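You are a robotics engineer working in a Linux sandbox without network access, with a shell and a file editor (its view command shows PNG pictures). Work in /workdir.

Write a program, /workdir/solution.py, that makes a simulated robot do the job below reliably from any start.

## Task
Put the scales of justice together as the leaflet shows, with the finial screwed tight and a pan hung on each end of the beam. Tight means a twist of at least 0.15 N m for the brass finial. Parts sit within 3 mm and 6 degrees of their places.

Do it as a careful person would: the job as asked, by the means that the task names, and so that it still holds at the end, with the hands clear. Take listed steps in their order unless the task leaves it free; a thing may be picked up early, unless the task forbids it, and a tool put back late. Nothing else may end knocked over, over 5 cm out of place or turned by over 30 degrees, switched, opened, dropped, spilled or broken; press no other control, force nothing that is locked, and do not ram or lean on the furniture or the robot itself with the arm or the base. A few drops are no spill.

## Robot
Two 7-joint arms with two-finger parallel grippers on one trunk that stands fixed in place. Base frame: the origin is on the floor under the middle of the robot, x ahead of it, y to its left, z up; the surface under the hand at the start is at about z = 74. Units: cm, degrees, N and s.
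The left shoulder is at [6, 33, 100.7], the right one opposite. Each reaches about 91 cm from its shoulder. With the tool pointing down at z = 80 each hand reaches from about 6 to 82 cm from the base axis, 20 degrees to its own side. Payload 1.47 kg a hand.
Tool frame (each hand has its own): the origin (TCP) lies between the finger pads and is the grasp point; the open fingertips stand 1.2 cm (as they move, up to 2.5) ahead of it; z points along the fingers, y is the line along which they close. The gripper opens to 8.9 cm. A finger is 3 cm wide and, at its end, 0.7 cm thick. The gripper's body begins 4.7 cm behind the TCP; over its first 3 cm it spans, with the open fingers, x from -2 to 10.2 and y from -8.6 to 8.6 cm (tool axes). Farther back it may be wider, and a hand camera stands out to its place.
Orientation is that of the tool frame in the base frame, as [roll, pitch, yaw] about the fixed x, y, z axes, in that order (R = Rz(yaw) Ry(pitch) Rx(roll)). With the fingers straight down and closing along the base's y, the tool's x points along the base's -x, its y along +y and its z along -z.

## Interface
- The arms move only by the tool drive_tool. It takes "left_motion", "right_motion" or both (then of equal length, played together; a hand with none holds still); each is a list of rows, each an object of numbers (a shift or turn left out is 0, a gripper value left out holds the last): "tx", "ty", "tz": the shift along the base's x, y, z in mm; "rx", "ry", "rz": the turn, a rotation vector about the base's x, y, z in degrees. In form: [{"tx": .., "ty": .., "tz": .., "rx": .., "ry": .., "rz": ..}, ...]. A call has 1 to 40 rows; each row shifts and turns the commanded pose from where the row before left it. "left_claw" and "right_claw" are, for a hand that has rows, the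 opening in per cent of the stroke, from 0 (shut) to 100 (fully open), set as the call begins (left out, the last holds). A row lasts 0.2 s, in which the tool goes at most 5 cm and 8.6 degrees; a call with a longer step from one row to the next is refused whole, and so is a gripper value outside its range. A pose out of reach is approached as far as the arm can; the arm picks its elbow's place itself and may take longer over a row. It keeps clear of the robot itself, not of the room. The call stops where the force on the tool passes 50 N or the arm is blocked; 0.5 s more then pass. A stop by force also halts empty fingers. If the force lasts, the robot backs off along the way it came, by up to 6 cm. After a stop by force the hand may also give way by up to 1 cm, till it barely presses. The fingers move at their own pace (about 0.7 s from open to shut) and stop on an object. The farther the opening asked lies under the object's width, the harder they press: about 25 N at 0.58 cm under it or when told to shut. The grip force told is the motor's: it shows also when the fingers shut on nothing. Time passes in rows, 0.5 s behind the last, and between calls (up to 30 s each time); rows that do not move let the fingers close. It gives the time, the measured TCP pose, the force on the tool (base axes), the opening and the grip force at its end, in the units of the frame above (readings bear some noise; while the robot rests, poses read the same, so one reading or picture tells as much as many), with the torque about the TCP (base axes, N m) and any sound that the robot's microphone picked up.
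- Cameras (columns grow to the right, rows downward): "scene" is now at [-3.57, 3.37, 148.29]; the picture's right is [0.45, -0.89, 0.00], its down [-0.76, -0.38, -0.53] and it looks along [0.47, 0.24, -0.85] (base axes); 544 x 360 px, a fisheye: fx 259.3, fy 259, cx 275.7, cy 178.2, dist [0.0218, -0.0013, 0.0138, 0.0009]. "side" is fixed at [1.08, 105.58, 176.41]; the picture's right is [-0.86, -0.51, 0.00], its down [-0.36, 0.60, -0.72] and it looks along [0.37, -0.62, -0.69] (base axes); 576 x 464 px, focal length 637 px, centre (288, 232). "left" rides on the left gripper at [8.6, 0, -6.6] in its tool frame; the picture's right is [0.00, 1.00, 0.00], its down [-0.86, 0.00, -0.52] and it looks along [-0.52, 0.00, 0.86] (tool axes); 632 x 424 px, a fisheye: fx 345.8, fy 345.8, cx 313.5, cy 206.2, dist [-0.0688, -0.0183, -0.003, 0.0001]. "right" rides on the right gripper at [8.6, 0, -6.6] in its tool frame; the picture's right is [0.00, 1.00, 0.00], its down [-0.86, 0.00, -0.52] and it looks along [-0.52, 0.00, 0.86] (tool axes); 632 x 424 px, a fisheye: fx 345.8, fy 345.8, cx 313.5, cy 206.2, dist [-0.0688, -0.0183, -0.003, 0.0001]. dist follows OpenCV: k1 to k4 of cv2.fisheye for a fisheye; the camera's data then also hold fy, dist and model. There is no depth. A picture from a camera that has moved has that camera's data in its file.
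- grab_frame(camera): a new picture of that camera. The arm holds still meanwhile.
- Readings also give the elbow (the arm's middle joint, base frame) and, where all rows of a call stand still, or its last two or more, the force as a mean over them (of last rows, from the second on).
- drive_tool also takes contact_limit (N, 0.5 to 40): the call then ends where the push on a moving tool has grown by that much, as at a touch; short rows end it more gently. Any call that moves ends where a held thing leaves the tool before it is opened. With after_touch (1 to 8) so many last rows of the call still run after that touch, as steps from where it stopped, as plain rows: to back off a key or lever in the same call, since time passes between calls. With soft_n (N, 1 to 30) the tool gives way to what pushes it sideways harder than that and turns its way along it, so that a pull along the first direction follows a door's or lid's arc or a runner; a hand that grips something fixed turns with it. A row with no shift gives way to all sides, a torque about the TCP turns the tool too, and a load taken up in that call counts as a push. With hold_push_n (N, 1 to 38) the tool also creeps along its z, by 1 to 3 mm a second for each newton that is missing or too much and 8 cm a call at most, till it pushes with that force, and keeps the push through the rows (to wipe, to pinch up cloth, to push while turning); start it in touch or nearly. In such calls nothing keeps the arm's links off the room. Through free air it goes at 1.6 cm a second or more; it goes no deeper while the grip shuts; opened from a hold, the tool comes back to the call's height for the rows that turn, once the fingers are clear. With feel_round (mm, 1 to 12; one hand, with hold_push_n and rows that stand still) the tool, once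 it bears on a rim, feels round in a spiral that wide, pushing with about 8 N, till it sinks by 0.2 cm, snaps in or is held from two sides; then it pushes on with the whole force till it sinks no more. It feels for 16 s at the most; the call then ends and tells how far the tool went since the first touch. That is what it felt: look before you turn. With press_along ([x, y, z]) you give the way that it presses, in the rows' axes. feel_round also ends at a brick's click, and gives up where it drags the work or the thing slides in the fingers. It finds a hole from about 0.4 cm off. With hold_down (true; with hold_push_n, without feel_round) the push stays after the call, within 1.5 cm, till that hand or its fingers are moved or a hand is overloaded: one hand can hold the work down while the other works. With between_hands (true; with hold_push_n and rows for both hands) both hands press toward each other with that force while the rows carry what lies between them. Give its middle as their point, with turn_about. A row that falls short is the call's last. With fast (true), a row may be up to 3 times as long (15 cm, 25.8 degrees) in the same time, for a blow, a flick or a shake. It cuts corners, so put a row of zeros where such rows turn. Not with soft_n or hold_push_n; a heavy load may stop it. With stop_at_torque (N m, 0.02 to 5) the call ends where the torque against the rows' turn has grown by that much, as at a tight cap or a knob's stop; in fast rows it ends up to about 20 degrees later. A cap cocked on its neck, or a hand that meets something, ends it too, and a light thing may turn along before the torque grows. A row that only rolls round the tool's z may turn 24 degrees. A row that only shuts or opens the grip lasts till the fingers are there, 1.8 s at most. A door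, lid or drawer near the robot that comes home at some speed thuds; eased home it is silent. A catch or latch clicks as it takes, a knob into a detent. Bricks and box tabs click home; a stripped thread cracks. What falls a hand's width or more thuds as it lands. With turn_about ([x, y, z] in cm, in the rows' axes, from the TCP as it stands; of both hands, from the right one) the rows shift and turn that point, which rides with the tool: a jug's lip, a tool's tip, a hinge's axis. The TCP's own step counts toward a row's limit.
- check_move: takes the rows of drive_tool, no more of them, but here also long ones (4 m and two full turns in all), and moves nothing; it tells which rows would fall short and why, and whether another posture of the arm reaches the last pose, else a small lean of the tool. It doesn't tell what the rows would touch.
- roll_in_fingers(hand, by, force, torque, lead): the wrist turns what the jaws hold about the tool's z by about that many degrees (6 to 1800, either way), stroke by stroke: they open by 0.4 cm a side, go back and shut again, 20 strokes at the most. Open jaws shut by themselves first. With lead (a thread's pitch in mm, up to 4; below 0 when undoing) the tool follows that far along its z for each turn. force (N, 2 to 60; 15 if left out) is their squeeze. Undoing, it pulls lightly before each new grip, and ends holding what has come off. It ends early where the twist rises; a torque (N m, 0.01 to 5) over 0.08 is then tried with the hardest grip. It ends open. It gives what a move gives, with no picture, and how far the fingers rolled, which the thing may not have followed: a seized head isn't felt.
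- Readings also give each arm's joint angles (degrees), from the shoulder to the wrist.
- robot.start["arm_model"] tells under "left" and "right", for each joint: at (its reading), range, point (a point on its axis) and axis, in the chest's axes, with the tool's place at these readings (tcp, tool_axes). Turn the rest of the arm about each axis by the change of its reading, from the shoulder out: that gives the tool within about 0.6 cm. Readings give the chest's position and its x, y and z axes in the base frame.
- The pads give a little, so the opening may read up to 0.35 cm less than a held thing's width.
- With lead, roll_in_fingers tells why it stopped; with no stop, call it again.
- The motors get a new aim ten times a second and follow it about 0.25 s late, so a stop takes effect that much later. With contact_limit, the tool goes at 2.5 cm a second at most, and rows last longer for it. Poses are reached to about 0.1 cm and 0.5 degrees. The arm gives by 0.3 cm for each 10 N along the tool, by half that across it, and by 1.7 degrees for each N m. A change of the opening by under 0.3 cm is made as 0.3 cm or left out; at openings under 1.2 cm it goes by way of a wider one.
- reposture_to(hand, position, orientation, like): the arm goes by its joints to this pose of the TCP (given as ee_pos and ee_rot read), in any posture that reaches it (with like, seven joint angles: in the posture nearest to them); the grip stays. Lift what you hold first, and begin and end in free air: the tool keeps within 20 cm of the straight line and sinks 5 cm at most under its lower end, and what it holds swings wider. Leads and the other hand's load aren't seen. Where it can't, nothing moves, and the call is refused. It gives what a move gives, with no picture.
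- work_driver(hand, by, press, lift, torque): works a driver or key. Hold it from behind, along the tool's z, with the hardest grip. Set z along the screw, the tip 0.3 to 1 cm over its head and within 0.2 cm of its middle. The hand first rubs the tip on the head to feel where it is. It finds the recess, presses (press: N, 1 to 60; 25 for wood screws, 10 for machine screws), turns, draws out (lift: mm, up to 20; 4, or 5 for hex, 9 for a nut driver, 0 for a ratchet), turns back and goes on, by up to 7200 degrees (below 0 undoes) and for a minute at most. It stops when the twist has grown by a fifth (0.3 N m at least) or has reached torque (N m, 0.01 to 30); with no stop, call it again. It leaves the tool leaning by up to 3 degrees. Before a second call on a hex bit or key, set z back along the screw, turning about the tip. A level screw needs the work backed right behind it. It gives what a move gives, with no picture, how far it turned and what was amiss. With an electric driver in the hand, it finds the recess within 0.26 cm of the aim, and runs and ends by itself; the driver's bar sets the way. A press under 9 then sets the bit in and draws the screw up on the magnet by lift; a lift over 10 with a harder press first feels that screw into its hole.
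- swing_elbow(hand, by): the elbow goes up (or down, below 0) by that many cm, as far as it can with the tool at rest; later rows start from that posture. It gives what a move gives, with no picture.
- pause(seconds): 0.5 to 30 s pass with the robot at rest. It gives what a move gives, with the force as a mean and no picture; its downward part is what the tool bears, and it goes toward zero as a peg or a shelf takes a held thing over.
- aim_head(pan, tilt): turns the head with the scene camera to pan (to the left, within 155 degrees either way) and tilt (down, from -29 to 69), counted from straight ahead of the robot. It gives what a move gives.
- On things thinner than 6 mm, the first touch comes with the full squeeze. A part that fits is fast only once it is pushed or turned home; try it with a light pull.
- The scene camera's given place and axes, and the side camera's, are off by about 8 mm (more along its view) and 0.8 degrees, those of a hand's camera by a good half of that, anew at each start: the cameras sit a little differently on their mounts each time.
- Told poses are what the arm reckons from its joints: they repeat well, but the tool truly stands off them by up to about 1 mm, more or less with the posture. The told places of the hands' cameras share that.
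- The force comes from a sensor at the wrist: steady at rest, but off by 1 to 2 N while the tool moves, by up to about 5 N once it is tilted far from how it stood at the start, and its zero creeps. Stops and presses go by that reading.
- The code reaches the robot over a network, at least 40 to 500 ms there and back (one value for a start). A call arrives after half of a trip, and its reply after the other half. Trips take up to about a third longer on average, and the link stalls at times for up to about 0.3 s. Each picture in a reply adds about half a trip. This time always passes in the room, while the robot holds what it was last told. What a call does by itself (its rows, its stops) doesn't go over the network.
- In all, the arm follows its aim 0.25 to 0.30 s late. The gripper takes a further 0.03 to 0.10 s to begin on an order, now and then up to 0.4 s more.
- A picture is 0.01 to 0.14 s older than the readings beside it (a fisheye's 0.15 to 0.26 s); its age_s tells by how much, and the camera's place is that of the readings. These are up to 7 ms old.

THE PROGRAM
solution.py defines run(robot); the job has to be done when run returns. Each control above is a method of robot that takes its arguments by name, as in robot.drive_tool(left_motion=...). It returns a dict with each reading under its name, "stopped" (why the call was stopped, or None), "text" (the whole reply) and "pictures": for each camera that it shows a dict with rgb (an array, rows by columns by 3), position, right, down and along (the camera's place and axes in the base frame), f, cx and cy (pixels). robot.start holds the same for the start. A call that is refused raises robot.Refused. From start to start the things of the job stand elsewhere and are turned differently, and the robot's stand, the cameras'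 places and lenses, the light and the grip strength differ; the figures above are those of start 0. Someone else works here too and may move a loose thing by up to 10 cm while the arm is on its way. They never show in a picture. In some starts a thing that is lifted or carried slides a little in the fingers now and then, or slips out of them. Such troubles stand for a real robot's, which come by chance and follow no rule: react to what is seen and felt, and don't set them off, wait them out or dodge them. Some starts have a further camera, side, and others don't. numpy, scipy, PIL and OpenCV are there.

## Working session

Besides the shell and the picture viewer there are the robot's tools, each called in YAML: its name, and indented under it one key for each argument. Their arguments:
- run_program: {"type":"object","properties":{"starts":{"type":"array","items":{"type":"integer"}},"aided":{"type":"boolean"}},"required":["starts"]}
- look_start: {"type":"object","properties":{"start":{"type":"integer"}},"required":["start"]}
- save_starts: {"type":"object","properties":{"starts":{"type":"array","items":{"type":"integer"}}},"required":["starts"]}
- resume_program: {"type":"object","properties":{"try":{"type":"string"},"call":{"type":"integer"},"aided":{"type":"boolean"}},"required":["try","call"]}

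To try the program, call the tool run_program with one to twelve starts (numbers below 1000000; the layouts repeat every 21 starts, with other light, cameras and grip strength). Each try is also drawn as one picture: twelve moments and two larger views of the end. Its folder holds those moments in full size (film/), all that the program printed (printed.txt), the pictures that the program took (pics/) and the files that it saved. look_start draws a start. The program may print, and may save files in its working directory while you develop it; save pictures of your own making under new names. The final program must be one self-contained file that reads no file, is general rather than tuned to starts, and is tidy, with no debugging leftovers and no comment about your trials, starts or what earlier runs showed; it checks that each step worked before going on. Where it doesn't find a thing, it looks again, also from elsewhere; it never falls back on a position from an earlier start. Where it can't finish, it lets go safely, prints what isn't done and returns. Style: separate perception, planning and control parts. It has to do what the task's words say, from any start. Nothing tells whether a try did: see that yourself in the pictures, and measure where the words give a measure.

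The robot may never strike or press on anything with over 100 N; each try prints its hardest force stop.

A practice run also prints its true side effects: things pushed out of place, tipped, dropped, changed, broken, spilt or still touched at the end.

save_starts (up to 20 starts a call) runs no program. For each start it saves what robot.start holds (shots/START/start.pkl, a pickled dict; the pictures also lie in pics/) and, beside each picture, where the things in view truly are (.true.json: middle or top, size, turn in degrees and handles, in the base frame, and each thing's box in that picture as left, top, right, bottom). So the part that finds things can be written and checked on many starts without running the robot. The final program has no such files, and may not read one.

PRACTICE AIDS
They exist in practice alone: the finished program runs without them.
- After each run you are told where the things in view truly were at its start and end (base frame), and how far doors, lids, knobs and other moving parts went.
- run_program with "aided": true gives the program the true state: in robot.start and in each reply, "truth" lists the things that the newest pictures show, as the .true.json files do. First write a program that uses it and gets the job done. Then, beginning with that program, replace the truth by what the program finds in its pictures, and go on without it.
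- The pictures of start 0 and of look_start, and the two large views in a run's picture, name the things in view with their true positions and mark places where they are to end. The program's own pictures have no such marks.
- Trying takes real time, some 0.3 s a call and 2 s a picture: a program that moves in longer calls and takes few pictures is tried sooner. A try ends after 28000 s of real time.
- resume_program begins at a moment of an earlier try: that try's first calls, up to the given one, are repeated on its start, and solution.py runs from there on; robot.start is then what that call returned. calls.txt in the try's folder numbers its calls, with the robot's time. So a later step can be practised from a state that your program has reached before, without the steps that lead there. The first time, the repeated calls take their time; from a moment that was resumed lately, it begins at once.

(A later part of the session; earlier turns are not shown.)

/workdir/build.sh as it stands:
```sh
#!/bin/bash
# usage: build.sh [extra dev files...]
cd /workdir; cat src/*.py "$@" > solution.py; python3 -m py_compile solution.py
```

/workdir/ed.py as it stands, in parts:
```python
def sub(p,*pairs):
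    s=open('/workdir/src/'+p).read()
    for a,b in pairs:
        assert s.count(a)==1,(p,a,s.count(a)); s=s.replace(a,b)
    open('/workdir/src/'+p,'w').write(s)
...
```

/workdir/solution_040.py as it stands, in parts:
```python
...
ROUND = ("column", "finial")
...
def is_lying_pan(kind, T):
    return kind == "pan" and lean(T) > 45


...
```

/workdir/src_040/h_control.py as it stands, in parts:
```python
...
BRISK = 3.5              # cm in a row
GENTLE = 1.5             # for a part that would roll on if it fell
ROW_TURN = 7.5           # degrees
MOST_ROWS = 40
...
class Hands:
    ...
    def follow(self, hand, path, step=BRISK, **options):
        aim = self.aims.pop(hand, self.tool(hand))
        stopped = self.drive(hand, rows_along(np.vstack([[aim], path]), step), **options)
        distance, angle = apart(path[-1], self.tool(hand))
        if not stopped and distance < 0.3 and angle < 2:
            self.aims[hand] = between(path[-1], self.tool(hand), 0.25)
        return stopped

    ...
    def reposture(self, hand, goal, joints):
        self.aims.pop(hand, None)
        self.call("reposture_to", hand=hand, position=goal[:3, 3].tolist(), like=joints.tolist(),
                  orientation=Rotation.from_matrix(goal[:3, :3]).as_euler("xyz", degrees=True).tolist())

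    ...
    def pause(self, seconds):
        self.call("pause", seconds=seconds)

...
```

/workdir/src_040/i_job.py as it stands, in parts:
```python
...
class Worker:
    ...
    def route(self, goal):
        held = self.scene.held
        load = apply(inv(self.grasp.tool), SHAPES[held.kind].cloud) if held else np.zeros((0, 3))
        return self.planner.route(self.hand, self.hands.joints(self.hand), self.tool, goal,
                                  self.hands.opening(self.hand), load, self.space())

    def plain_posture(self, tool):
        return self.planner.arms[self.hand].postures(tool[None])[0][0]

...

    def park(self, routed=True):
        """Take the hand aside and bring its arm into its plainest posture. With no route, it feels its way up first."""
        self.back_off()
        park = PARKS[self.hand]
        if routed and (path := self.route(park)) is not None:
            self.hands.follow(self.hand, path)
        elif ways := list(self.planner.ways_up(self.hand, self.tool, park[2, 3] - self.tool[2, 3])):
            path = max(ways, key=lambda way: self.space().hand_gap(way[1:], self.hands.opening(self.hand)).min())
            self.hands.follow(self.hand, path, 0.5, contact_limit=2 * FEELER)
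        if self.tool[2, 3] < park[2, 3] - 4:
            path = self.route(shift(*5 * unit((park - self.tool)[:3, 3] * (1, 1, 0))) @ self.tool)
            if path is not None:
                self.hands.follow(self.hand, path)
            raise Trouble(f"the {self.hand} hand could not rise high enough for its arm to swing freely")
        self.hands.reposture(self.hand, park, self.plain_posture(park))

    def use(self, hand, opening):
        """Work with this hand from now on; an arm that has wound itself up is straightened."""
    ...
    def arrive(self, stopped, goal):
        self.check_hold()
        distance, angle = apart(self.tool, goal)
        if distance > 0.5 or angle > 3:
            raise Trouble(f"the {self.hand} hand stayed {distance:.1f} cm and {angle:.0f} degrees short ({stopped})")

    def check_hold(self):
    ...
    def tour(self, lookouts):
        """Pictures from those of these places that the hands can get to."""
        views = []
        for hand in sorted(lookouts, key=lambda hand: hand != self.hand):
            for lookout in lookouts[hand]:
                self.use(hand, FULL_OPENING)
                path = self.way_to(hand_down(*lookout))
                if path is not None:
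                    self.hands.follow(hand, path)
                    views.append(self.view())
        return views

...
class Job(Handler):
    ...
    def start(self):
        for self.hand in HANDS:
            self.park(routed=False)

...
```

View /workdir/m119.png

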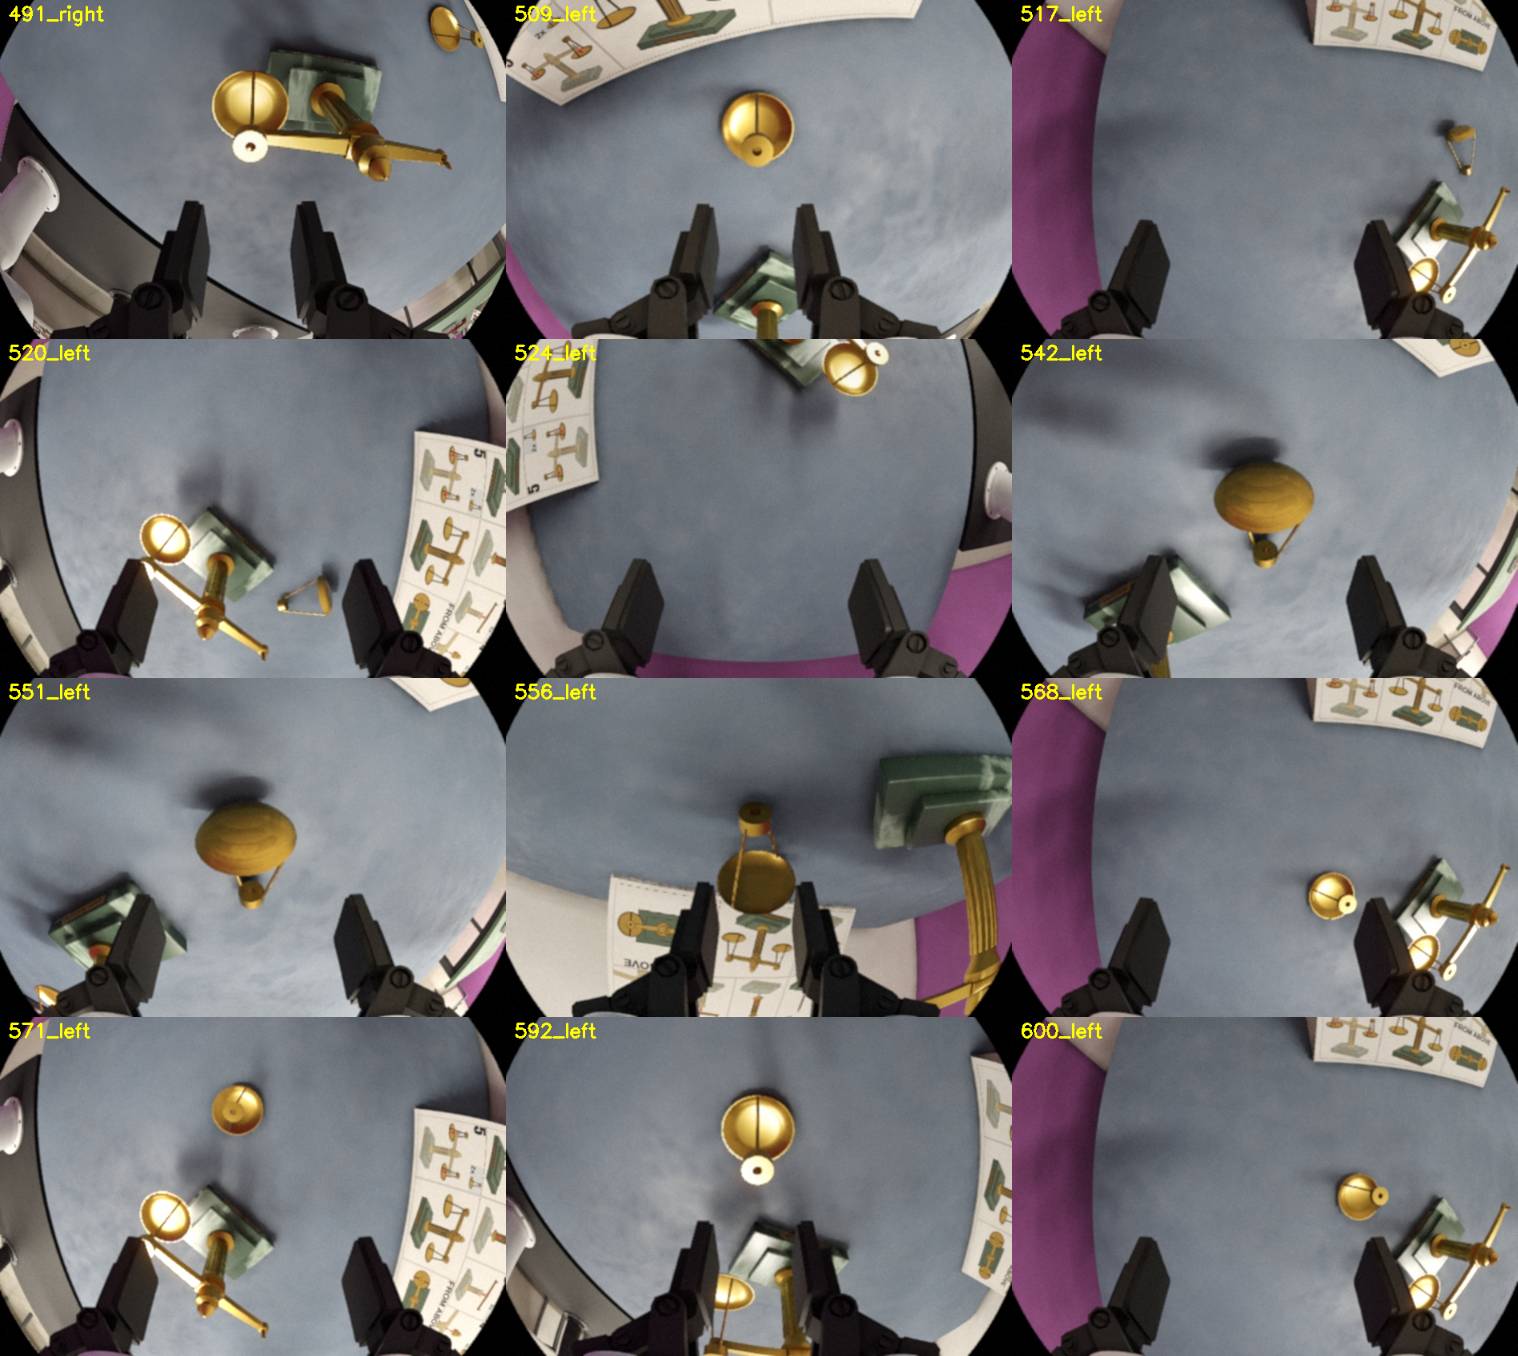

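```bash
cd /workdir && cat > solution.py <<'EOF'
def run(robot):
    print(robot.start["text"][:1500])
    r = robot.pause(seconds=3)
    print(r["text"][:300])
EOF
```

```text
(no output)
```

resume_program:
  try: "040_start119"
  call: 511
  aided: true

```text
start 119: the program ran to its end; ended at 1498 s after 1 calls; force stops 0; side effects: none; picture: runs/041_start119/film.png
truly, at the start (base frame, cm): marble plinth middle [53.5, 11.9, 82.2], turned 136.0 degrees; reeded column middle [72.9, 25.7, 79.5], turned -65.0 degrees; balance beam middle [53.7, -18.7, 75.2], turned 141.0 degrees; hanging pan middle [75.6, 8.9, 78.3], turned 81.0 degrees; hanging pan middle [68.8, -1.0, 78.3], turned 113.0 degrees; brass finial middle [62.8, 24.1, 75.2], turned 156.0 degrees
truly, at the end (base frame, cm): marble plinth middle [53.4, 11.7, 82.2], turned 135.0 degrees; reeded column middle [53.5, 11.8, 82.5], turned -112.0 degrees; balance beam middle [53.4, 11.7, 89.2], turned 135.0 degrees; hanging pan middle [56.2, 30.1, 78.3], turned 159.0 degrees; hanging pan middle [47.5, 17.7, 85.8], turned 135.0 degrees; brass finial middle [53.4, 11.7, 90.9], turned 102.0 degrees; leaflet middle [94.2, 11.3, 87.3], turned -87.0 degrees
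time_s: 1494.0
left_ee_pos: [60.52, -16.49, 83.88]
left_ee_rot: [-177.2, -74.4, 3.7]
left_contact_force: [0.8, -0.6, 0.7]
left_wrist_torque: [0.0, 0.14, 0.12]
left_grip_width: 0.0
left_gripper_force: 23.0
left_joint angles: [56.6, 52.9, -1.1, 81.9, -97.5, 59.0, 132.5]
left_elbow: [20.71, 10.89, 114.21]
right_ee_pos: [43.94, -52.01, 108.0]
right_ee_rot: [179.9, -0.1, 0.0]
right_contact_force: [0.1, -0.2, 0.1]
right_wrist_torque: [0.01, 0.03, 0.01]
right_grip_width: 8.89
right_gripper_force: 0.1
right_joint angles: [-25.8, -10.7, -0.7, 109.8, -0.2, 80.7, -26.5]
right_elbow: [5.71, -32.89, 130.49]
left joints allow a turn about the tool's z of: [300.0, -40.0]
chest position: [-0.01, -0.01, 100.71]
chest axes: [[1.0, 0.0, 0.0], [0.0, 1.0, 0.0], [0.0, 0.0, 1.0]]
head pan, tilt: [2.3, 47.6]
time_s: 1497.5
left_ee_pos: [60.52, -16.48, 83.88]
left_ee_rot: [-177.2, -74.3, 3.7]
left_contact_force: [0.7, -0.6, 0.8]
left_mean force: [0.73, -0.66, 0.73]
left_wrist_torque: [0.01, 0.13, 0.12]
left_grip_width: 0.0
left_gripper_force: 22.6
left_joint angles: [56.6, 52.9, -1.1, 81.9, -97.5, 59.0,
```

resume_program:
  try: "040_start119"
  call: 542
  aided: true

```text
start 119: the program ran to its end; ended at 1577 s after 1 calls; force stops 0; side effects: sj pan0 is still touched; picture: runs/042_start119/film.png
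truly, at the start (base frame, cm): marble plinth middle [53.5, 11.9, 82.2], turned 136.0 degrees; reeded column middle [72.9, 25.7, 79.5], turned -65.0 degrees; balance beam middle [53.7, -18.7, 75.2], turned 141.0 degrees; hanging pan middle [75.6, 8.9, 78.3], turned 81.0 degrees; hanging pan middle [68.8, -1.0, 78.3], turned 113.0 degrees; brass finial middle [62.8, 24.1, 75.2], turned 156.0 degrees
truly, at the end (base frame, cm): marble plinth middle [53.4, 11.7, 82.2], turned 135.0 degrees; reeded column middle [53.5, 11.8, 82.5], turned -112.0 degrees; balance beam middle [53.4, 11.7, 89.2], turned 135.0 degrees; hanging pan middle [63.6, 1.0, 88.4], turned 133.0 degrees; hanging pan middle [47.5, 17.7, 85.8], turned 135.0 degrees; brass finial middle [53.4, 11.7, 90.9], turned 102.0 degrees; leaflet middle [94.2, 11.3, 87.3], turned -87.0 degrees
time_s: 1573.5
left_ee_pos: [63.67, 1.08, 94.22]
left_ee_rot: [179.7, 0.0, 43.7]
left_contact_force: [0.6, -0.7, 0.1]
left_wrist_torque: [0.09, 0.11, 0.01]
left_grip_width: 2.21
left_gripper_force: 28.2
left_joint angles: [15.9, 42.5, 22.4, 62.8, -15.2, 77.2, 79.9]
left_elbow: [27.91, 24.69, 119.01]
right_ee_pos: [43.98, -51.98, 108.01]
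right_ee_rot: [-179.8, 0.0, 0.1]
right_contact_force: [0.0, -0.3, 0.2]
right_wrist_torque: [0.02, 0.01, 0.02]
right_grip_width: 8.89
right_gripper_force: 0.1
right_joint angles: [-26.2, -10.4, -0.4, 109.6, 0.1, 80.9, -26.8]
right_elbow: [5.81, -32.99, 130.49]
left joints allow a turn about the tool's z of: [270.0, -100.0]
chest position: [-0.01, -0.01, 100.71]
chest axes: [[1.0, -0.0001, 0.0], [0.0001, 1.0, 0.0], [0.0, 0.0, 1.0]]
head pan, tilt: [2.3, 47.6]
time_s: 1577.1
left_ee_pos: [63.65, 1.09, 94.19]
left_ee_rot: [179.8, 0.1, 43.7]
left_contact_force: [0.4, -0.6, -0.1]
left_mean force: [0.53, -0.5, -0.04]
left_wrist_torque: [0.08, 0.08, 0.0]
left_grip_width: 2.21
left_gripper_force: 27.8
left_joint angles: [15.8, 42.5, 22.4, 62.8, -15.2, 77.1, 79.
```

resume_program:
  try: "040_start119"
  call: 546
  aided: true

```text
start 119: the program ran to its end; ended at 1581 s after 1 calls; force stops 0; side effects: none; picture: runs/043_start119/film.png
truly, at the start (base frame, cm): marble plinth middle [53.5, 11.9, 82.2], turned 136.0 degrees; reeded column middle [72.9, 25.7, 79.5], turned -65.0 degrees; balance beam middle [53.7, -18.7, 75.2], turned 141.0 degrees; hanging pan middle [75.6, 8.9, 78.3], turned 81.0 degrees; hanging pan middle [68.8, -1.0, 78.3], turned 113.0 degrees; brass finial middle [62.8, 24.1, 75.2], turned 156.0 degrees
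truly, at the end (base frame, cm): marble plinth middle [53.4, 11.7, 82.2], turned 135.0 degrees; reeded column middle [53.5, 11.8, 82.5], turned -112.0 degrees; balance beam middle [53.4, 11.7, 89.2], turned 135.0 degrees; hanging pan middle [56.2, 30.1, 78.3], turned 157.0 degrees; hanging pan middle [47.5, 17.7, 85.8], turned 135.0 degrees; brass finial middle [53.4, 11.7, 90.9], turned 102.0 degrees
taken
time_s: 1581.3
left_ee_pos: [50.62, 56.93, 101.97]
left_ee_rot: [169.2, -35.2, 19.3]
left_contact_force: [0.7, -0.7, 0.3]
left_mean force: [0.68, -0.59, 0.27]
left_wrist_torque: [0.08, 0.12, 0.08]
left_grip_width: 8.89
left_gripper_force: 0.2
left_joint angles: [-19.4, -13.5, -12.6, 134.6, 31.3, 30.
```

```bash
cd /workdir && cp solution_040.py solution.py && cat src/a_geometry.py src/f_grasps.py && sed -n 1,100p src/b_shapes.py
```

```text
"""Put the scales of justice together: column, beam, finial and two pans.

Perception fits known shapes to the hand cameras' pictures, planning chooses
grasps and clear paths for both arms, and control carries them out and checks
each step by touch and by sight.  Lengths are in cm; poses are 4 x 4 matrices.
"""

from collections import Counter, namedtuple

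import cv2
import numpy as np
from scipy.ndimage import map_coordinates, uniform_filter
from scipy.sparse.csgraph import dijkstra
from scipy.spatial import cKDTree
from scipy.spatial.transform import Rotation

HANDS = ("left", "right")


class Trouble(Exception):
    """A step did not go as planned. The toll is how much patience that takes."""
    toll = 4


class Surprise(Trouble):
    """A thing is no longer where it was."""
    toll = 1


class Blocked(Trouble):
    """No way leads to a pose."""


class OutOfReach(Trouble):
    """A part cannot be taken where it is seen."""
    toll = 20


# ---------------------------------------------------------------------------
# Geometry
# ---------------------------------------------------------------------------

X, Y, Z = np.eye(3)


def unit(v):
    v = np.asarray(v, float)
    return v / (np.linalg.norm(v, axis=-1, keepdims=True) + 1e-12)


def pose(R=np.eye(3), p=(0, 0, 0)):
    T = np.zeros(np.broadcast_shapes(np.shape(R)[:-2], np.shape(p)[:-1]) + (4, 4))
    T[..., :3, :3], T[..., :3, 3], T[..., 3, 3] = R, p, 1
    return T


def shift(x=0.0, y=0.0, z=0.0):
    return pose(p=(x, y, z))


def turn(axis, degrees):
    return pose(Rotation.from_rotvec(np.multiply.outer(np.radians(degrees), unit(axis))).as_matrix())


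def inv(T):
    return np.linalg.inv(T)


def apply(T, points):
    """Points under one pose, or a list of points under each of many poses."""
    moved = np.asarray(points, float) @ np.swapaxes(T[..., :3, :3], -1, -2)
    return moved + (T[:3, 3] if T.ndim == 2 else T[..., None, :3, 3])


def twist(v):
    """The pose for a shift (cm) and a rotation vector (rad)."""
    return pose(Rotation.from_rotvec(v[..., 3:]).as_matrix(), v[..., :3])


def rotation_vector(start, end):
    """The turn from one pose to another about the base's axes, in degrees."""
    return Rotation.from_matrix(end[:3, :3] @ start[:3, :3].T).as_rotvec(degrees=True)


def apart(a, b):
    """The distance (cm) and the angle (degrees) between two poses."""
    return np.linalg.norm(a[:3, 3] - b[:3, 3]), np.linalg.norm(rotation_vector(a, b))


def between(a, b, shares):
    """Poses on the straight way from a to b."""
    turns = Rotation.from_rotvec(np.multiply.outer(shares, rotation_vector(a, b)), degrees=True).as_matrix()
    return pose(turns @ a[:3, :3], a[:3, 3] + np.multiply.outer(shares, b[:3, 3] - a[:3, 3]))


def line(a, b, step=1.5):
    """Closely spaced poses from a to b, without a itself."""
    distance, angle = apart(a, b)
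    return between(a, b, np.linspace(0, 1, 2 + int(max(distance / step, angle / 6)))[1:])


def lean(T):
    """The angle between a pose's z axis and the vertical, in degrees."""
    return np.degrees(np.arccos(np.clip(T[..., 2, 2], -1, 1)))


def heading(T):
    return np.degrees(np.arctan2(T[1, 0], T[0, 0]))


def hand_down(position, azimuth=0.0, tilt=0.0):
    """A tool pointing down, its camera towards the azimuth, its fingers tilted that way."""
    return shift(*position) @ turn(Z, azimuth) @ turn(Y, -tilt) @ turn(X, 180)


# ---------------------------------------------------------------------------
# Planning: the ways to hold each part
# ---------------------------------------------------------------------------

Grasp = namedtuple("Grasp", "tool width cost carries")   # tool: its pose in the part's frame


def pinch(width, tip, tilt, cost, frame=np.eye(4), carries=True):
    """A grasp along the frame's y, either way round.

    The hand leans from the frame's z towards its x, with the middle of the
    fingertips at tip (x, z). A grasp that does not carry only serves to drag."""
    tool = frame @ shift(tip[0], 0, tip[1]) @ turn(Y, tilt) @ turn(X, 180) @ shift(z=-fingertip(width))
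    return [Grasp(tool @ turn(Z, spin), width, cost, carries) for spin in (0, 180)]


def sine_cosine(degrees):
    return np.array([np.sin(np.radians(degrees)), np.cos(np.radians(degrees))])


def plinth_grasps():
    """By the rod, else by the stud or the finial once the rod is covered."""
    for tilt in (0, 20, 40, 55):
        sine, cosine = sine_cosine(tilt)
        for azimuth, width in ((0, 0.5), (90, 1.0)):
            yield from pinch(width, (-sine, 12.5 - cosine), tilt, tilt / 60 + 1 - width, turn(Z, azimuth), False)
        for azimuth in range(0, 180, 30):
            for width, cost in ((0.45, 3), (2 * FINIAL_RADIUS, 6)):
                tip = (-FINGER_HALF_WIDTH * cosine * (tilt > 0), FINIAL_SEAT + 0.25 + FINGER_HALF_WIDTH * sine)
                yield from pinch(width, tip, tilt, tilt / 60 + cost, turn(Z, azimuth), False)


def column_grasps():
    for tilt in (0, 12, 25, 40):
        yield from pinch(3.2, (0, 10.7) - 1.7 * sine_cosine(tilt), tilt, tilt / 60)
    for tilt in (45, 60, 75, 90, 110, 130):
        for bite in (1.2, 0.6):
            yield from pinch(2.55, (0, 6.0) - bite * sine_cosine(tilt), tilt, 2.2 - bite)
    for width, height, tilts in ((2.55, 2.8, [90]), (2.55, 4.0, [110, 135]), (2.55, 7.3, [45, 70]),
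                                 (3.94, 0.3, [105, 135, 150]), (3.29, 10.7, [45, 60])):
        for tilt in tilts:
            yield from pinch(width, (0, height) - 0.6 * sine_cosine(tilt), tilt, width, carries=False)


def beam_grasps():
    for tilt in (0, 15, 30, 45):
        tip = (-min(1.1, tilt / 23), 0.2 + FINGER_HALF_WIDTH * sine_cosine(tilt)[0])
        yield from pinch(1.95, tip, tilt, (tilt / 25) ** 2)
    for side in (90, -90):
        for bite in (0.55, 0.1):
            yield from pinch(BEAM_HEIGHT, (3.6, -bite), 0, 2 - bite, shift(z=BEAM_HEIGHT / 2) @ turn(X, side))
    for side in (75, -75, 90, -90, 105, -105, 121, -121):
        for tilt, bite in ((0, 0.75), (0, 0.3), (20, 0.3), (-20, 0.3), (35, -0.3), (-35, -0.3)):
            yield from pinch(1.15, (3.6, -bite), tilt, 2 - bite, shift(z=BEAM_HEIGHT / 2) @ turn(X, side), False)
    for azimuth in (45, 65, 90, 115, 135, 225, 245, 270, 295, 315):
        for tilt in (20, 30, 40):
            yield from pinch(0.4, (0, 1.15 + tilt / 110), tilt, tilt / 20, shift(PIN_SPAN) @ turn(Z, azimuth), False)


def finial_grasps():
    width = 2 * FINIAL_RADIUS
    for tilt in (0, 15):
        yield from pinch(width, (0, 0.4 + tilt / 50), tilt, tilt / 30)
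    for tilt, floors in ((30, [-0.3, 0.15]), (45, [-0.3, 0.15]), (60, [-0.3, 0.15]), (75, [0.15]), (90, [-0.6]),
                         (110, [-0.3]), (130, [0.4])):
        for floor in floors:
            sine, cosine = FINGER_HALF_WIDTH * np.abs(sine_cosine(tilt))
            overlap = FINIAL_DRUM - floor - min(sine, 0.9) * (tilt < 70)
            yield from pinch(width, (0.2 - FINIAL_RADIUS + cosine, floor + sine), tilt, max(0.0, 1.5 - overlap))
    for aside in (0, 0.8):
        yield from pinch(FINIAL_HEIGHT, (aside, -0.35), 0, 2.5, shift(z=FINIAL_HEIGHT / 2) @ turn(X, 90))
    yield from pinch(FINIAL_HEIGHT, (0, -0.15), 0, 3, shift(z=FINIAL_HEIGHT / 2) @ turn(X, 90), False)


def pan_grasps():
    """By the boss. Pads that meet the stays let the pan twist and lean, which will only do for dragging."""
    for azimuth in range(0, 180, 15):
        on_boss = abs(azimuth - 90) <= 45
        for tilt in (0, 12, 25, 40):
            for low in (BOSS_BOTTOM + 0.2, BOSS_BOTTOM + 0.45):
                cost = tilt / 50 + abs(azimuth - 90) / 45 + 3 * (low - BOSS_BOTTOM - 0.2)
                yield from pinch(2.2 if on_boss else 2.35, (0, low), tilt, cost, turn(Z, azimuth), on_boss)


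def is_lying_pan(kind, T):
    return kind == "pan" and lean(T) > 45


def upper_side(T):
    """The turn about a lying part's own axis that points its x upward."""
    return turn(Z, np.degrees(np.arctan2(T[2, 1], T[2, 0])))


def lying_pan_grasps(T):
    """By the boss, from the side that is up, as deep as the fingers can go; across the dish for dragging.

    A pan can only be stood up if that leaves the hand's camera over the fingers."""
    for azimuth in (0, 18, -18, 32, -32):
        for tilt in (65, 85, 105, 125, 145):
            yield from pinch(6.75, (0, 0.8) - 0.7 * sine_cosine(tilt), tilt, 1, upper_side(T) @ turn(Z, azimuth), False)
    floor = apply(T, SHAPES["pan"].corners)[:, 2].min() + 0.11
    ends = [(side * FINGER_HALF_WIDTH, 0, fingertip(2.2)) for side in (1, -1)]
    for tilt in (50, 62, 74, 84, 92):
        sine, cosine = sine_cosine(tilt)
        for aside in (-1.0, -0.5, 0, 0.5, 0.85, 1.15, 1.45):
            for bite in np.arange(1.0, 0.15, -0.05):
                tip = (-aside * cosine - bite * sine, (BOSS_BOTTOM + BOSS_TOP) / 2 + aside * sine - bite * cosine)
                grasps = pinch(2.2, tip, tilt, 1.8 - 1.5 * bite, upper_side(T))
                if apply(T @ grasps[0].tool, ends)[:, 2].min() > floor:
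                    yield from (grasp._replace(carries=grasp.tool[2, 0] > 0) for grasp in grasps)
                    break


def finial_grip(plinth):
    """Where the TCP has to be to roll the finial by its drum, for this pose of the plinth."""
    return apply(plinth, (THREAD_TOP + 0.45 + fingertip(2 * FINIAL_RADIUS)) * Z)


def box_distance(points, boxes):
    """How far each point lies outside the nearest box, along the axis where that is most."""
    middles, halves = boxes.mean(-1), np.diff(boxes)[..., 0] / 2
    return np.min([(np.abs(points - middle) - half).max(-1) for middle, half in zip(middles, halves)], axis=0)


def fitting(cloud, grasps):
    """The grasps in which a part's points touch nothing of the hand but the pads."""
    return [g for g in grasps if box_distance(apply(inv(g.tool), cloud), hand_boxes(g.width + 0.3)).min() > 0.02]


GRASPS = {kind: fitting(SHAPES[kind].cloud, grasps) for kind, grasps in (
    ("plinth", plinth_grasps()), ("column", column_grasps()), ("beam", beam_grasps()),
    ("finial", finial_grasps()), ("pan", pan_grasps()))}


def grasps_at(kind, T):
    """The ways to hold a part that has this pose."""
    return GRASPS[kind] + (fitting(SHAPES[kind].cloud, lying_pan_grasps(T)) if is_lying_pan(kind, T) else [])


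def renewed(grasp, tool, thing):
    """A grasp that was planned with this tool pose, for the part as measured since: a lying pan may have rolled."""
    if not is_lying_pan(thing.kind, thing.pose):
        return grasp
    return grasp._replace(tool=upper_side(thing.pose) @ inv(upper_side(tool @ inv(grasp.tool))) @ grasp.tool)


# ---------------------------------------------------------------------------
# Shapes of the parts (each has its origin in the middle of its underside)
# ---------------------------------------------------------------------------

STEP_TOP = 3.0           # upper step of the plinth
ROD_TOP = 14.85          # shoulder between the flat rod and its threaded stud
FINIAL_SEAT = 14.95      # where the finial is tight on the beam
THREAD_TOP = 15.45       # where the finial comes to rest before it is screwed
STUD_TOP = 16.4
COLUMN_HEIGHT = 11.0
BEAM_HEIGHT = 0.95
PIN_SPAN = 8.5           # from the middle of the beam to a pin
PIN_TOP = 2.5
BOSS_BOTTOM, BOSS_TOP = 7.5, 8.6
FINIAL_DRUM = 1.7
FINIAL_RADIUS = 1.225
FINIAL_HEIGHT = 3.84


def circle(count):
    angle = np.arange(count) * 2 * np.pi / max(count, 1)
    return np.c_[np.cos(angle), np.sin(angle), np.zeros(count)]


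def segment(a, b, count):
    """Sample points on a straight edge and its direction at each."""
    a, b = np.array(a, float), np.array(b, float)
    steps = (np.arange(count)[:, None] + 1) / (count + 1)
    return a + steps * (b - a), np.tile(unit(b - a), (count, 1))


def joined(edges):
    return np.vstack([points for points, _ in edges]), np.vstack([directions for _, directions in edges])


def rectangle(length, width):
    return np.array([(-1, -1), (1, -1), (1, 1), (-1, 1)]) * (length / 2, width / 2)


class Prism:
    """A convex prism along a frame's z; samples are per long, short and upright edge."""

    def __init__(self, outline, low, high, samples=(0, 0, 0), frame=np.eye(4)):
        outline = np.array(outline, float)
        following = np.roll(outline, -1, axis=0)
        side = unit(following - outline)
        normals = np.c_[side[:, 1], -side[:, 0], np.zeros(len(side))]
        self.normals = np.vstack([normals, Z, -Z]) @ frame[:3, :3].T
        self.offsets = np.r_[(normals[:, :2] * outline).sum(1), high, -low] + self.normals @ frame[:3, 3]
        self.corners = apply(frame, [(*p, z) for z in (low, high) for p in outline])
        edges = []
        for i, (a, b) in enumerate(zip(outline, following)):
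            edges += [segment((*a, z), (*b, z), samples[i % 2]) for z in (low, high)]
            edges.append(segment((*a, low), (*a, high), samples[2]))
        points, directions = joined(edges)
        self.edges = apply(frame, points), directions @ frame[:3, :3].T

    def contour(self, eye):
        return self.edges


class Cone:
    """A cone frustum; samples are per side line, rims per end circle."""

    def __init__(self, a, b, radius_a, radius_b, samples=0, rims=(0, 0)):
        self.a, self.b = np.array(a, float), np.array(b, float)
        self.radii, self.samples = (radius_a, radius_b), samples
        w = unit(self.b - self.a)
        u = unit(np.cross(w, X if abs(w[0]) < 0.9 else Y))
        self.axes = np.array([u, np.cross(w, u), w])
        self.slope = (radius_b - radius_a) / np.linalg.norm(self.b - self.a)
        spokes = circle(16) @ self.axes
        normals = unit(spokes - self.slope * w)
        self.normals = np.vstack([normals, w, -w])
        self.offsets = np.r_[(normals * (self.a + 0.98 * radius_a * spokes)).sum(1), w @ self.b, -w @ self.a]
        self.corners = np.vstack([self.a + radius_a * spokes, self.b + radius_b * spokes])
        rings = [circle(count) @ self.axes for count in rims]
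        self.rims = (np.vstack([self.a + radius_a * rings[0], self.b + radius_b * rings[1]]),
                     np.cross(w, np.vstack(rings)))

    def contour(self, eye):
        x, y, h = self.axes @ (eye - self.a)
        cosine = (self.radii[0] + self.slope * h) / (np.hypot(x, y) + 1e-9)
        edges = [self.rims]
        if abs(cosine) < 0.95:
            for angle in np.arctan2(y, x) + np.array([1, -1]) * np.arccos(cosine):
                spoke = np.cos(angle) * self.axes[0] + np.sin(angle) * self.axes[1]
                edges.append(segment(self.a + self.radii[0] * spoke, self.b + self.radii[1] * spoke, self.samples))
        return joined(edges)


def drum(low, high, radius_low, radius_high, samples=0, rims=(0, 0), x=0.0):
    return Cone((x, 0, low), (x, 0, high), radius_low, radius_high, samples, rims)


def round_hole(radius, z, count):
    return radius * circle(count) + z * Z, np.cross(Z, circle(count))


def slot_hole(length, width, z):
```

```bash
cd /workdir && cat src/c_vision.py
```

```text
# ---------------------------------------------------------------------------
# Perception: pictures and their cameras
# ---------------------------------------------------------------------------

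NOMINAL_TABLE = 74.0
COARSE = 2               # masks and silhouettes use every second pixel


class Calibration:
    """What is known of both hand cameras' mounts and of the table's height."""

    def __init__(self):
        self.mean = np.r_[np.zeros(12), NOMINAL_TABLE]
        self.information = np.diag(np.r_[[0.6] * 3, [0.008] * 3, [0.6] * 3, [0.008] * 3, 0.05] ** -2.0)

    @staticmethod
    def slot(hand):
        return slice(6 * HANDS.index(hand), 6 * HANDS.index(hand) + 6)

    @property
    def table(self):
        return self.mean[12]


class View:
    """A hand camera's picture with its lens, its place and maps of its colours."""

    def __init__(self, hand, picture, calibration, tool, opening):
        self.hand, self.calibration, self.tool = hand, calibration, tool
        self.fingers = hand_shape(opening, 0.12), tool
        self.rgb = np.asarray(picture["rgb"])[..., :3]
        self.size = np.array(self.rgb.shape[1::-1])
        self.focal = np.array([picture["f"], picture.get("fy", picture["f"])])
        self.centre = np.array([picture["cx"], picture["cy"]])
        self.bend = np.asarray(picture["dist"])
        u, _, vt = np.linalg.svd(np.column_stack([picture[k] for k in ("right", "down", "along")]))
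        self.told = pose(u @ vt, picture["position"])
        self.smooth = cv2.GaussianBlur(self.rgb.astype(np.float32), (0, 0), 0.6)
        self.maps = self._colour_maps()
        self.grid = np.stack(np.meshgrid(*(np.arange(0, n, COARSE) for n in self.size)), -1)

    @property
    def pose(self):
        return self.told @ twist(self.calibration.mean[Calibration.slot(self.hand)])

    def _bent(self, angle):
        return angle * np.polyval(np.r_[self.bend[::-1], 1], angle * angle)

    def image(self, points):
        """Pixels of points given in the camera's frame."""
        radius = np.hypot(points[..., 0], points[..., 1]) + 1e-12
        angle = np.arctan2(radius, points[..., 2])
        bent = self._bent(np.minimum(angle, 1.35)) + np.maximum(angle - 1.35, 0)
        return self.centre + self.focal * points[..., :2] * (bent / radius)[..., None]

    def project(self, points):
        return self.image(apply(inv(self.pose), points))

    def rays(self, pixels):
        flat = (np.asarray(pixels, float) - self.centre) / self.focal
        bent = np.linalg.norm(flat, axis=-1, keepdims=True) + 1e-12
        angles = np.linspace(0, 1.35, 200)
        angle = np.interp(bent, self._bent(angles), angles)
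        return np.concatenate([flat / bent * np.sin(angle), np.cos(angle)], -1) @ self.pose[:3, :3].T

    def cast(self, pixels, height):
        """Where the rays through these pixels meet a level plane."""
        eye, ray = self.pose[:3, 3], self.rays(pixels)
        return eye + ray * ((height - eye[2]) / np.minimum(ray[..., 2], -1e-3))[..., None]

    def shows(self, pixels, margin=0):
        inside = ((pixels >= margin) & (pixels <= self.size - 1 - margin)).all(-1)
        return inside & (np.linalg.norm((pixels - self.centre) / self.focal, axis=-1) < 0.93)

    def sample(self, layer, pixels):
        grid = pixels.astype(np.float32).reshape(len(pixels), -1, 2)
        values = cv2.remap(layer, grid[..., 0], grid[..., 1], cv2.INTER_LINEAR, borderMode=cv2.BORDER_REPLICATE)
        return values.reshape(pixels.shape[:-1] + layer.shape[2:])

    def behind(self, shape, T):
        """A coarse mask of the rays that meet a large shape."""
        eye = self.pose[:3, 3]
        far = eye + 200 * self.rays(self.grid).reshape(-1, 3)
        return shape.hides(apply(inv(T), eye), apply(inv(T), far)).reshape(self.grid.shape[:2])

    def outlines(self, shape, T):
        """The outlines of a small shape's solids, in coarse pixels."""
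        pixels = (self.project(apply(T, shape.corners)) / COARSE).astype(np.float32)
        return [cv2.convexHull(part)[:, 0] for part in np.split(pixels, shape.splits)]

    def silhouette(self, shape, T):
        return paint(self.outlines(shape, T), np.zeros(2), self.grid.shape[1::-1])

    def _colour_maps(self):
        """Maps from 0 to 1 for each material, judged against the table's own tint."""
        soft = cv2.GaussianBlur(self.rgb.astype(np.float32), (0, 0), 0.9)
        red, green, blue = np.moveaxis(np.log(soft + 8), -1, 0)
        yellowness, redness, light = green - blue, red - green, soft.mean(-1)
        spots = np.stack(np.meshgrid(np.arange(30, 85, 1.5), np.arange(-35, 68, 1.5), NOMINAL_TABLE), -1).reshape(-1, 3)
        pixels = self.project(spots)
        pixels = pixels[self.shows(pixels)].astype(int)
        if len(pixels) < 50:
            pixels = np.argwhere(light[::8, ::8] >= np.median(light))[:, ::-1] * 8
        tints = np.array([layer[pixels[:, 1], pixels[:, 0]] for layer in (yellowness, redness, light)]).T
        tints = tints[tints[:, 2] >= 0.5 * np.percentile(tints[:, 2], 75)]
        warmth = tints[:, 0] + tints[:, 1]
        tint = np.median(tints[warmth < np.percentile(warmth, 15) + 0.07], axis=0)
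        yellowness, redness, light = yellowness - tint[0], redness - tint[1], light / tint[2]
        warmth = yellowness + redness

        def above(layer, level, width):
            return np.clip((layer - level) / width + 0.5, 0, 1).astype(np.float32)

        lit = above(light, 0.15, 0.1)
        brass = above(warmth, 0.45, 0.3) * above(yellowness, 0.05, 0.1) * above(redness, 0.08, 0.1) * lit
        marble = above(yellowness - redness, 0.085, 0.05) * above(yellowness, 0.06, 0.05) * (1 - brass) * lit
        table = (above(-warmth, -0.12, 0.08) * above(-yellowness, -0.06, 0.05) * above(yellowness, -0.15, 0.05)
                 * above(light, 0.35, 0.1))
        glare = np.maximum(above(light, 1.45, 0.2), above(soft.min(-1), 235, 15)) * above(warmth, 0.14, 0.08)
        return {"brass": brass, "marble": marble, "table": table, "glare": glare}


def paint(outlines, origin, size):
    canvas = np.zeros(tuple(size[::-1]), np.uint8)
    for outline in outlines:
        cv2.fillConvexPoly(canvas, np.round((outline - origin) * 16).astype(np.int32), 1, shift=4)
    return canvas > 0


def grown(mask, radius):
    kernel = cv2.getStructuringElement(cv2.MORPH_ELLIPSE, (2 * radius + 1,) * 2)
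    return cv2.dilate(mask.astype(np.uint8), kernel) > 0


# ---------------------------------------------------------------------------
# Perception: fitting shapes to the edges in pictures
# ---------------------------------------------------------------------------

ARM_SLACK = np.r_[[0.04] * 3, [0.001] * 3]       # how far a told hand pose may be off
EDGE_NOISE = 1.0                                 # px, allowing for neighbours that err alike


class Body:
    """Pieces that move as one, with the doubt about their pose.

    The doubt is a shift (cm) and a turn (rad) in the axes of a frame."""

    def __init__(self, pieces, frame, doubt, grounded=False):
        self.start, self.frame, self.doubt, self.grounded = list(pieces), frame, np.asarray(doubt, float), grounded
        self.motion = np.eye(4)
        self.support = self.edges = 0

    @property
    def pieces(self):
        return [(shape, colour, self.motion @ T) for shape, colour, T in self.start]

    @property
    def fit(self):
        """The share of the visible outline that lies on edges."""
        return self.support / (self.edges + 10)


class Trace:
    """A piece's visible outline in a view, with the picture sampled across it."""

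    def __init__(self, view, camera, piece, screens, reach):
        shape, self.colour, T = piece
        eye = apply(inv(T), camera[:3, 3])
        points, tangents = shape.contour(eye)
        to_camera = inv(camera) @ T
        keep = view.shows(view.image(apply(to_camera, points)), 4) & ~shape.hides(eye, points)
        for other, place in screens:
            keep[keep] = ~other.hides(apply(inv(place), camera[:3, 3]), apply(inv(place) @ T, points[keep]))
        points, tangents = points[keep], tangents[keep]
        across = unit(np.cross(tangents, points - eye))
        behind = [shape.hides(eye, eye + 4 * (points + side * 0.07 * across - eye)) for side in (1, -1)]
        self.inward = behind[0].astype(int) - behind[1]
        self.world, self.local = apply(T, points), apply(to_camera, points)
        self.pixels = view.image(self.local)
        rates = np.stack([view.image(self.local + 0.01 * axis) - self.pixels for axis in np.eye(3)], -1) / 0.01
        along = unit(np.einsum("nij,nj->ni", rates, tangents @ to_camera[:3, :3].T))
        self.normals = along[:, ::-1] * (1, -1)
        self.gradient = np.einsum("ni,nij->nj", self.normals, rates)
        self.inward = self.inward * np.sign((self.gradient * (across @ to_camera[:3, :3].T)).sum(1))
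        self.steps = np.arange(-reach - 1, reach + 1.1, 0.5)
        self.strength = self._strength(view, along) if len(points) else np.zeros((0, len(self.steps)))

    def _strength(self, view, along):
        steps = np.r_[self.steps[0] - 0.5, self.steps, self.steps[-1] + 0.5]
        grid = (self.pixels[:, None, None] + steps[:, None, None] * self.normals[:, None, None]
                + np.array([-1, 0, 1])[:, None] * along[:, None, None])
        colours = view.sample(view.smooth, grid).mean(2)
        change = colours[:, 2:] - colours[:, :-2]
        light = change.mean(2, keepdims=True)
        strength = np.sqrt(light[..., 0] ** 2 + 3 * ((change - light) ** 2).sum(2))
        material = np.pad(view.sample(view.maps[self.colour], grid[:, :, 1]), ((0, 0), (3, 3)), mode="edge")
        entering = (material[:, 8:] - material[:, :-8]) * self.inward[:, None]
        self.belief = np.where(self.inward[:, None] != 0, np.clip(0.4 + entering, 0.15, 1.0), 0.6)
        return strength

    def best_shift(self, reach):
        """The shift in the picture that lays most of the outline on edges."""
        span = np.arange(-reach, reach + 0.1, 0.5 if reach < 10 else 1.0)
        shifts = np.stack(np.meshgrid(span, span), -1).reshape(-1, 2)
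        shifts = shifts[np.linalg.norm(shifts, axis=1) <= reach]
        index = np.round((self.normals @ shifts.T - self.steps[0]) * 2).astype(int)
        return shifts, np.take_along_axis(np.sqrt(self.strength) * self.belief, index, 1).sum(0)

    def offsets(self, shift_px, width):
        """Each sample's distance to its edge in px, and a weight for it."""
        s = self.strength
        peak = (s[:, 1:-1] >= s[:, 2:]) & (s[:, 1:-1] > s[:, :-2]) & (s[:, 1:-1] > 4)
        near = np.exp(-0.5 * ((self.steps[1:-1] - (self.normals @ shift_px)[:, None]) / width) ** 2)
        merit = peak * np.sqrt(s[:, 1:-1]) * self.belief[:, 1:-1] * near
        rows, best = np.arange(len(s)), merit.argmax(1) + 1
        before, top, after = s[rows, best - 1], s[rows, best], s[rows, best + 1]
        offset = self.steps[best] + 0.25 * (before - after) / np.minimum(before - 2 * top + after, -1e-6)
        return offset, (merit.max(1) > 0.05) * np.minimum(1, top / 20)


def adjust(bodies, views, screens=(), reaches=(8, 5, 3, 2, 2, 2), learn=False):
    """Move the bodies so that their outlines lie on the edges in the views.

    Screens are other (shape, pose) pairs that may hide them. With learn, the
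    cameras' mounts and the table's height are improved as well."""
    calibration = views[0].calibration
    first_body = 13 + 6 * len(views)
    prior = np.diag(np.r_[np.zeros(13), np.concatenate([ARM_SLACK] * len(views) + [b.doubt for b in bodies]) ** -2.0])
    prior[:13, :13] = calibration.information if learn else np.eye(13) * 1e12
    state = np.zeros(len(prior))
    for reach in reaches:
        normal, pull = prior.copy(), -prior @ state
        for body in bodies:
            body.support = body.edges = 0
        for v, view in enumerate(views):
            mount, own = Calibration.slot(view.hand), slice(13 + 6 * v, 19 + 6 * v)
            camera = view.pose @ twist(state[mount] + state[own])
            for b, body in enumerate(bodies):
                traces = []
                for i, piece in enumerate(body.pieces):
                    others = [(s, T) for o in bodies for j, (s, _, T) in enumerate(o.pieces) if (o, j) != (body, i)]
                    traces.append(Trace(view, camera, piece, others + list(screens) + [view.fingers], reach))
                traces = [t for t in traces if len(t.pixels) > 5]
                jump = np.zeros(2)
                if reach > 2 and traces:
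                    votes = [t.best_shift(reach) for t in traces]
                    jump = votes[0][0][np.argmax(sum(merit for _, merit in votes))]
                for trace in traces:
                    offset, weight = trace.offsets(jump, 1.5 + 0.1 * reach)
                    body.edges += len(offset)
                    body.support += np.sum((weight > 0) & (np.abs(offset) < 1.0))
                    weight = weight / (1 + ((offset - trace.normals @ jump) / (0.25 * reach)) ** 2) / EDGE_NOISE ** 2
                    rates = np.zeros((len(offset), len(state)))
                    rates[:, mount] = rates[:, own] = -np.c_[trace.gradient, np.cross(trace.local, trace.gradient)]
                    gradient = trace.gradient @ camera[:3, :3].T
                    frame = body.frame @ shift(*state[first_body + 6 * b:][:3])
                    framed = gradient @ frame[:3, :3]
                    rates[:, first_body + 6 * b:][:, :6] = np.c_[framed, np.cross(apply(inv(frame), trace.world), framed)]
                    rates[:, 12] = gradient[:, 2] * body.grounded
                    normal += rates.T @ (rates * weight[:, None])
                    pull += rates.T @ (weight * offset)
        state += np.linalg.solve(normal, pull)
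        for b, body in enumerate(bodies):
            moved = body.frame @ twist(state[first_body + 6 * b:][:6]) @ inv(body.frame)
            body.motion = shift(z=state[12] * body.grounded) @ moved
    if learn:
        calibration.mean += state[:13]
        calibration.information = np.linalg.inv(np.linalg.inv(normal)[:13, :13])
```

```bash
cd /workdir && cat > t.py <<'EOF'
from ed import sub
sub('i_job.py',('''    def park(self, routed=True):
''','''    def go_along(self, path):
        """Follow a path, more slowly with a part that would roll on if it fell; gives the reason if it was stopped."""
        held = self.scene.held
        rolls = held and (held.kind in ROUND or is_lying_pan(held.kind, held.pose))
        stopped = self.hands.follow(self.hand, path, GENTLE if rolls else BRISK)
        self.check_hold()
        return stopped

    def park(self, routed=True):
'''),('''is not None:
            self.hands.follow(self.hand, path)
        elif ways''','''is not None:
            self.go_along(path)
        elif ways'''),('''            if path is not None:
                self.hands.follow(self.hand, path)
            raise''','''            if path is not None:
                self.go_along(path)
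            raise'''),('''        self.hands.reposture(self.hand, park, self.plain_posture(park))
''','''        self.hands.reposture(self.hand, park, self.plain_posture(park))
        self.check_hold()
'''),('''        held = self.scene.held
        rolls = held and (held.kind in ROUND or is_lying_pan(held.kind, held.pose))
        self.arrive(self.hands.follow(self.hand, path, GENTLE if rolls else BRISK), goal)
''','''        self.arrive(self.go_along(path), goal)
'''),('''                    self.hands.follow(hand, path)
                    views''','''                    self.go_along(path)
                    views'''))
sub('h_control.py',('''GENTLE = 1.5             # for a part that would roll on if it fell
''','''GENTLE = 1.5
'''))
EOF
python t.py; ./build.sh; diff solution.py solution_040.py; (python mock.py "[0,3,7,14]" "seed=1,drops=3,moves=2" > mk1.txt 2>&1 &) ; python mock.py "[2,5,9,17]" "seed=2,drops=3,moves=2" > mk2.txt 2>&1; sleep 20; cat mk1.txt mk2.txt | cut -c1-700
```

```text
1754c1754
< GENTLE = 1.5
---
> GENTLE = 1.5             # for a part that would roll on if it fell
1899,1906d1898
<     def go_along(self, path):
<         """Follow a path, more slowly with a part that would roll on if it fell; gives the reason if it was stopped."""
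<         held = self.scene.held
<         rolls = held and (held.kind in ROUND or is_lying_pan(held.kind, held.pose))
<         stopped = self.hands.follow(self.hand, path, GENTLE if rolls else BRISK)
<         self.check_hold()
<         return stopped
< 
1912c1904
<             self.go_along(path)
---
>             self.hands.follow(self.hand, path)
1919c1911
<                 self.go_along(path)
---
>                 self.hands.follow(self.hand, path)
1922d1913
<         self.check_hold()
1946c1937,1939
<         self.arrive(self.go_along(path), goal)
---
>         held = self.scene.held
>         rolls = held and (held.kind in ROUND or is_lying_pan(held.kind, held.pose))
>         self.arrive(self.hands.follow(self.hand, path, GENTLE if rolls else BRISK), goal)
2010c2003
<                     self.go_along(path)
---
>                     self.hands.follow(hand, path)
0 {'seed': 1, 'drops': 3, 'moves': 2} 26s picks 7 | MOVED beam [42.1  8.9 75.2] | the beam has moved | FALLS finial [48.6 28.5 75.9] lean 0 | the finial has left the fingers | The scales are put together.
3 {'seed': 1, 'drops': 3, 'moves': 2} 55s picks 11 | FALLS column [56.8 28.4 79.5] lean 0 | the column has left the fingers | MOVED column [56.1 19.4 79.5] | the column has moved | FALLS finial [50.5 42.7 75.2] lean 90 | the finial has left the fingers | FALLS finial [61.1 37.4 75.9] lean 0 | the finial has left the fingers | MOVED finial [70.  39.  75.9] | the finial has moved | The scales are put together.
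7 {'seed': 1, 'drops': 3, 'moves': 2} 105s picks 15 | MOVED finial [59.4 39.9 75.2] | the finial has moved | FALLS finial [71.7 41.6 75.9] lean 0 | the finial has left the fingers | MOVED finial [74.2 32.9 75.9] | the finial has moved | FALLS pan [66.8 27.1 76.3] lean 107 | the pan has left the fingers | FALLS pan [55.4 -4.4 76.3] lean 107 | the pan has left the fingers | The scales are put together.
2 {'seed': 2, 'drops': 3, 'moves': 2} 31s picks 6 | MOVED pan [70.9 26.3 78.3] | the pan has moved | The scales are put together.
5 {'seed': 2, 'drops': 3, 'moves': 2} 67s picks 11 | MOVED column [78.7  3.1 79.5] | the column has moved | MOVED column [69.9  5.  79.5] | the column has moved | FALLS column [74.3  5.4 75.8] lean 92 | the column has left the fingers | The scales are put together.
9 {'seed': 2, 'drops': 3, 'moves': 2} 51s picks 9 | MOVED column [64.9 18.  79.5] | the column has moved | MOVED column [69.  10.  79.5] | the column has moved | FALLS finial [33.1 29.2 75.2] lean 90 | the finial has left the fingers | The scales are put together.
17 {'seed': 2, 'drops': 3, 'moves': 2} 56s picks 12 | FALLS pan [75.4  2.7 76.3] lean 107 | the pan has left the fingers | MOVED pan [84.   5.4 76.3] | the pan has moved | FALLS pan [61.2  4.9 78.3] lean 0 | the pan has left the fingers | FALLS pan [52.8 35.7 76.3] lean 107 | the pan has left the fingers | The scales are put together.
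```

```bash
cd /workdir && cp solution.py solution_044.py; rm -rf src_044; cp -r src src_044; sleep 30; tail -n 1 mk1.txt | cut -c1-600
```

```text
14 {'seed': 1, 'drops': 3, 'moves': 2} 58s picks 12 | FALLS column [76.4 30.5 75.8] lean 92 | the column has left the fingers | FALLS column [50.5 -0.6 79.5] lean 0 | the column has left the fingers | FALLS beam [ 53.5 -23.2  74.7] lean 121 | the beam has left the fingers | MOVED beam [50.3 -7.  75.2] | the beam has moved | MOVED beam [ 42.2 -11.1  75.2] | the beam has moved | The scales are put together.
```

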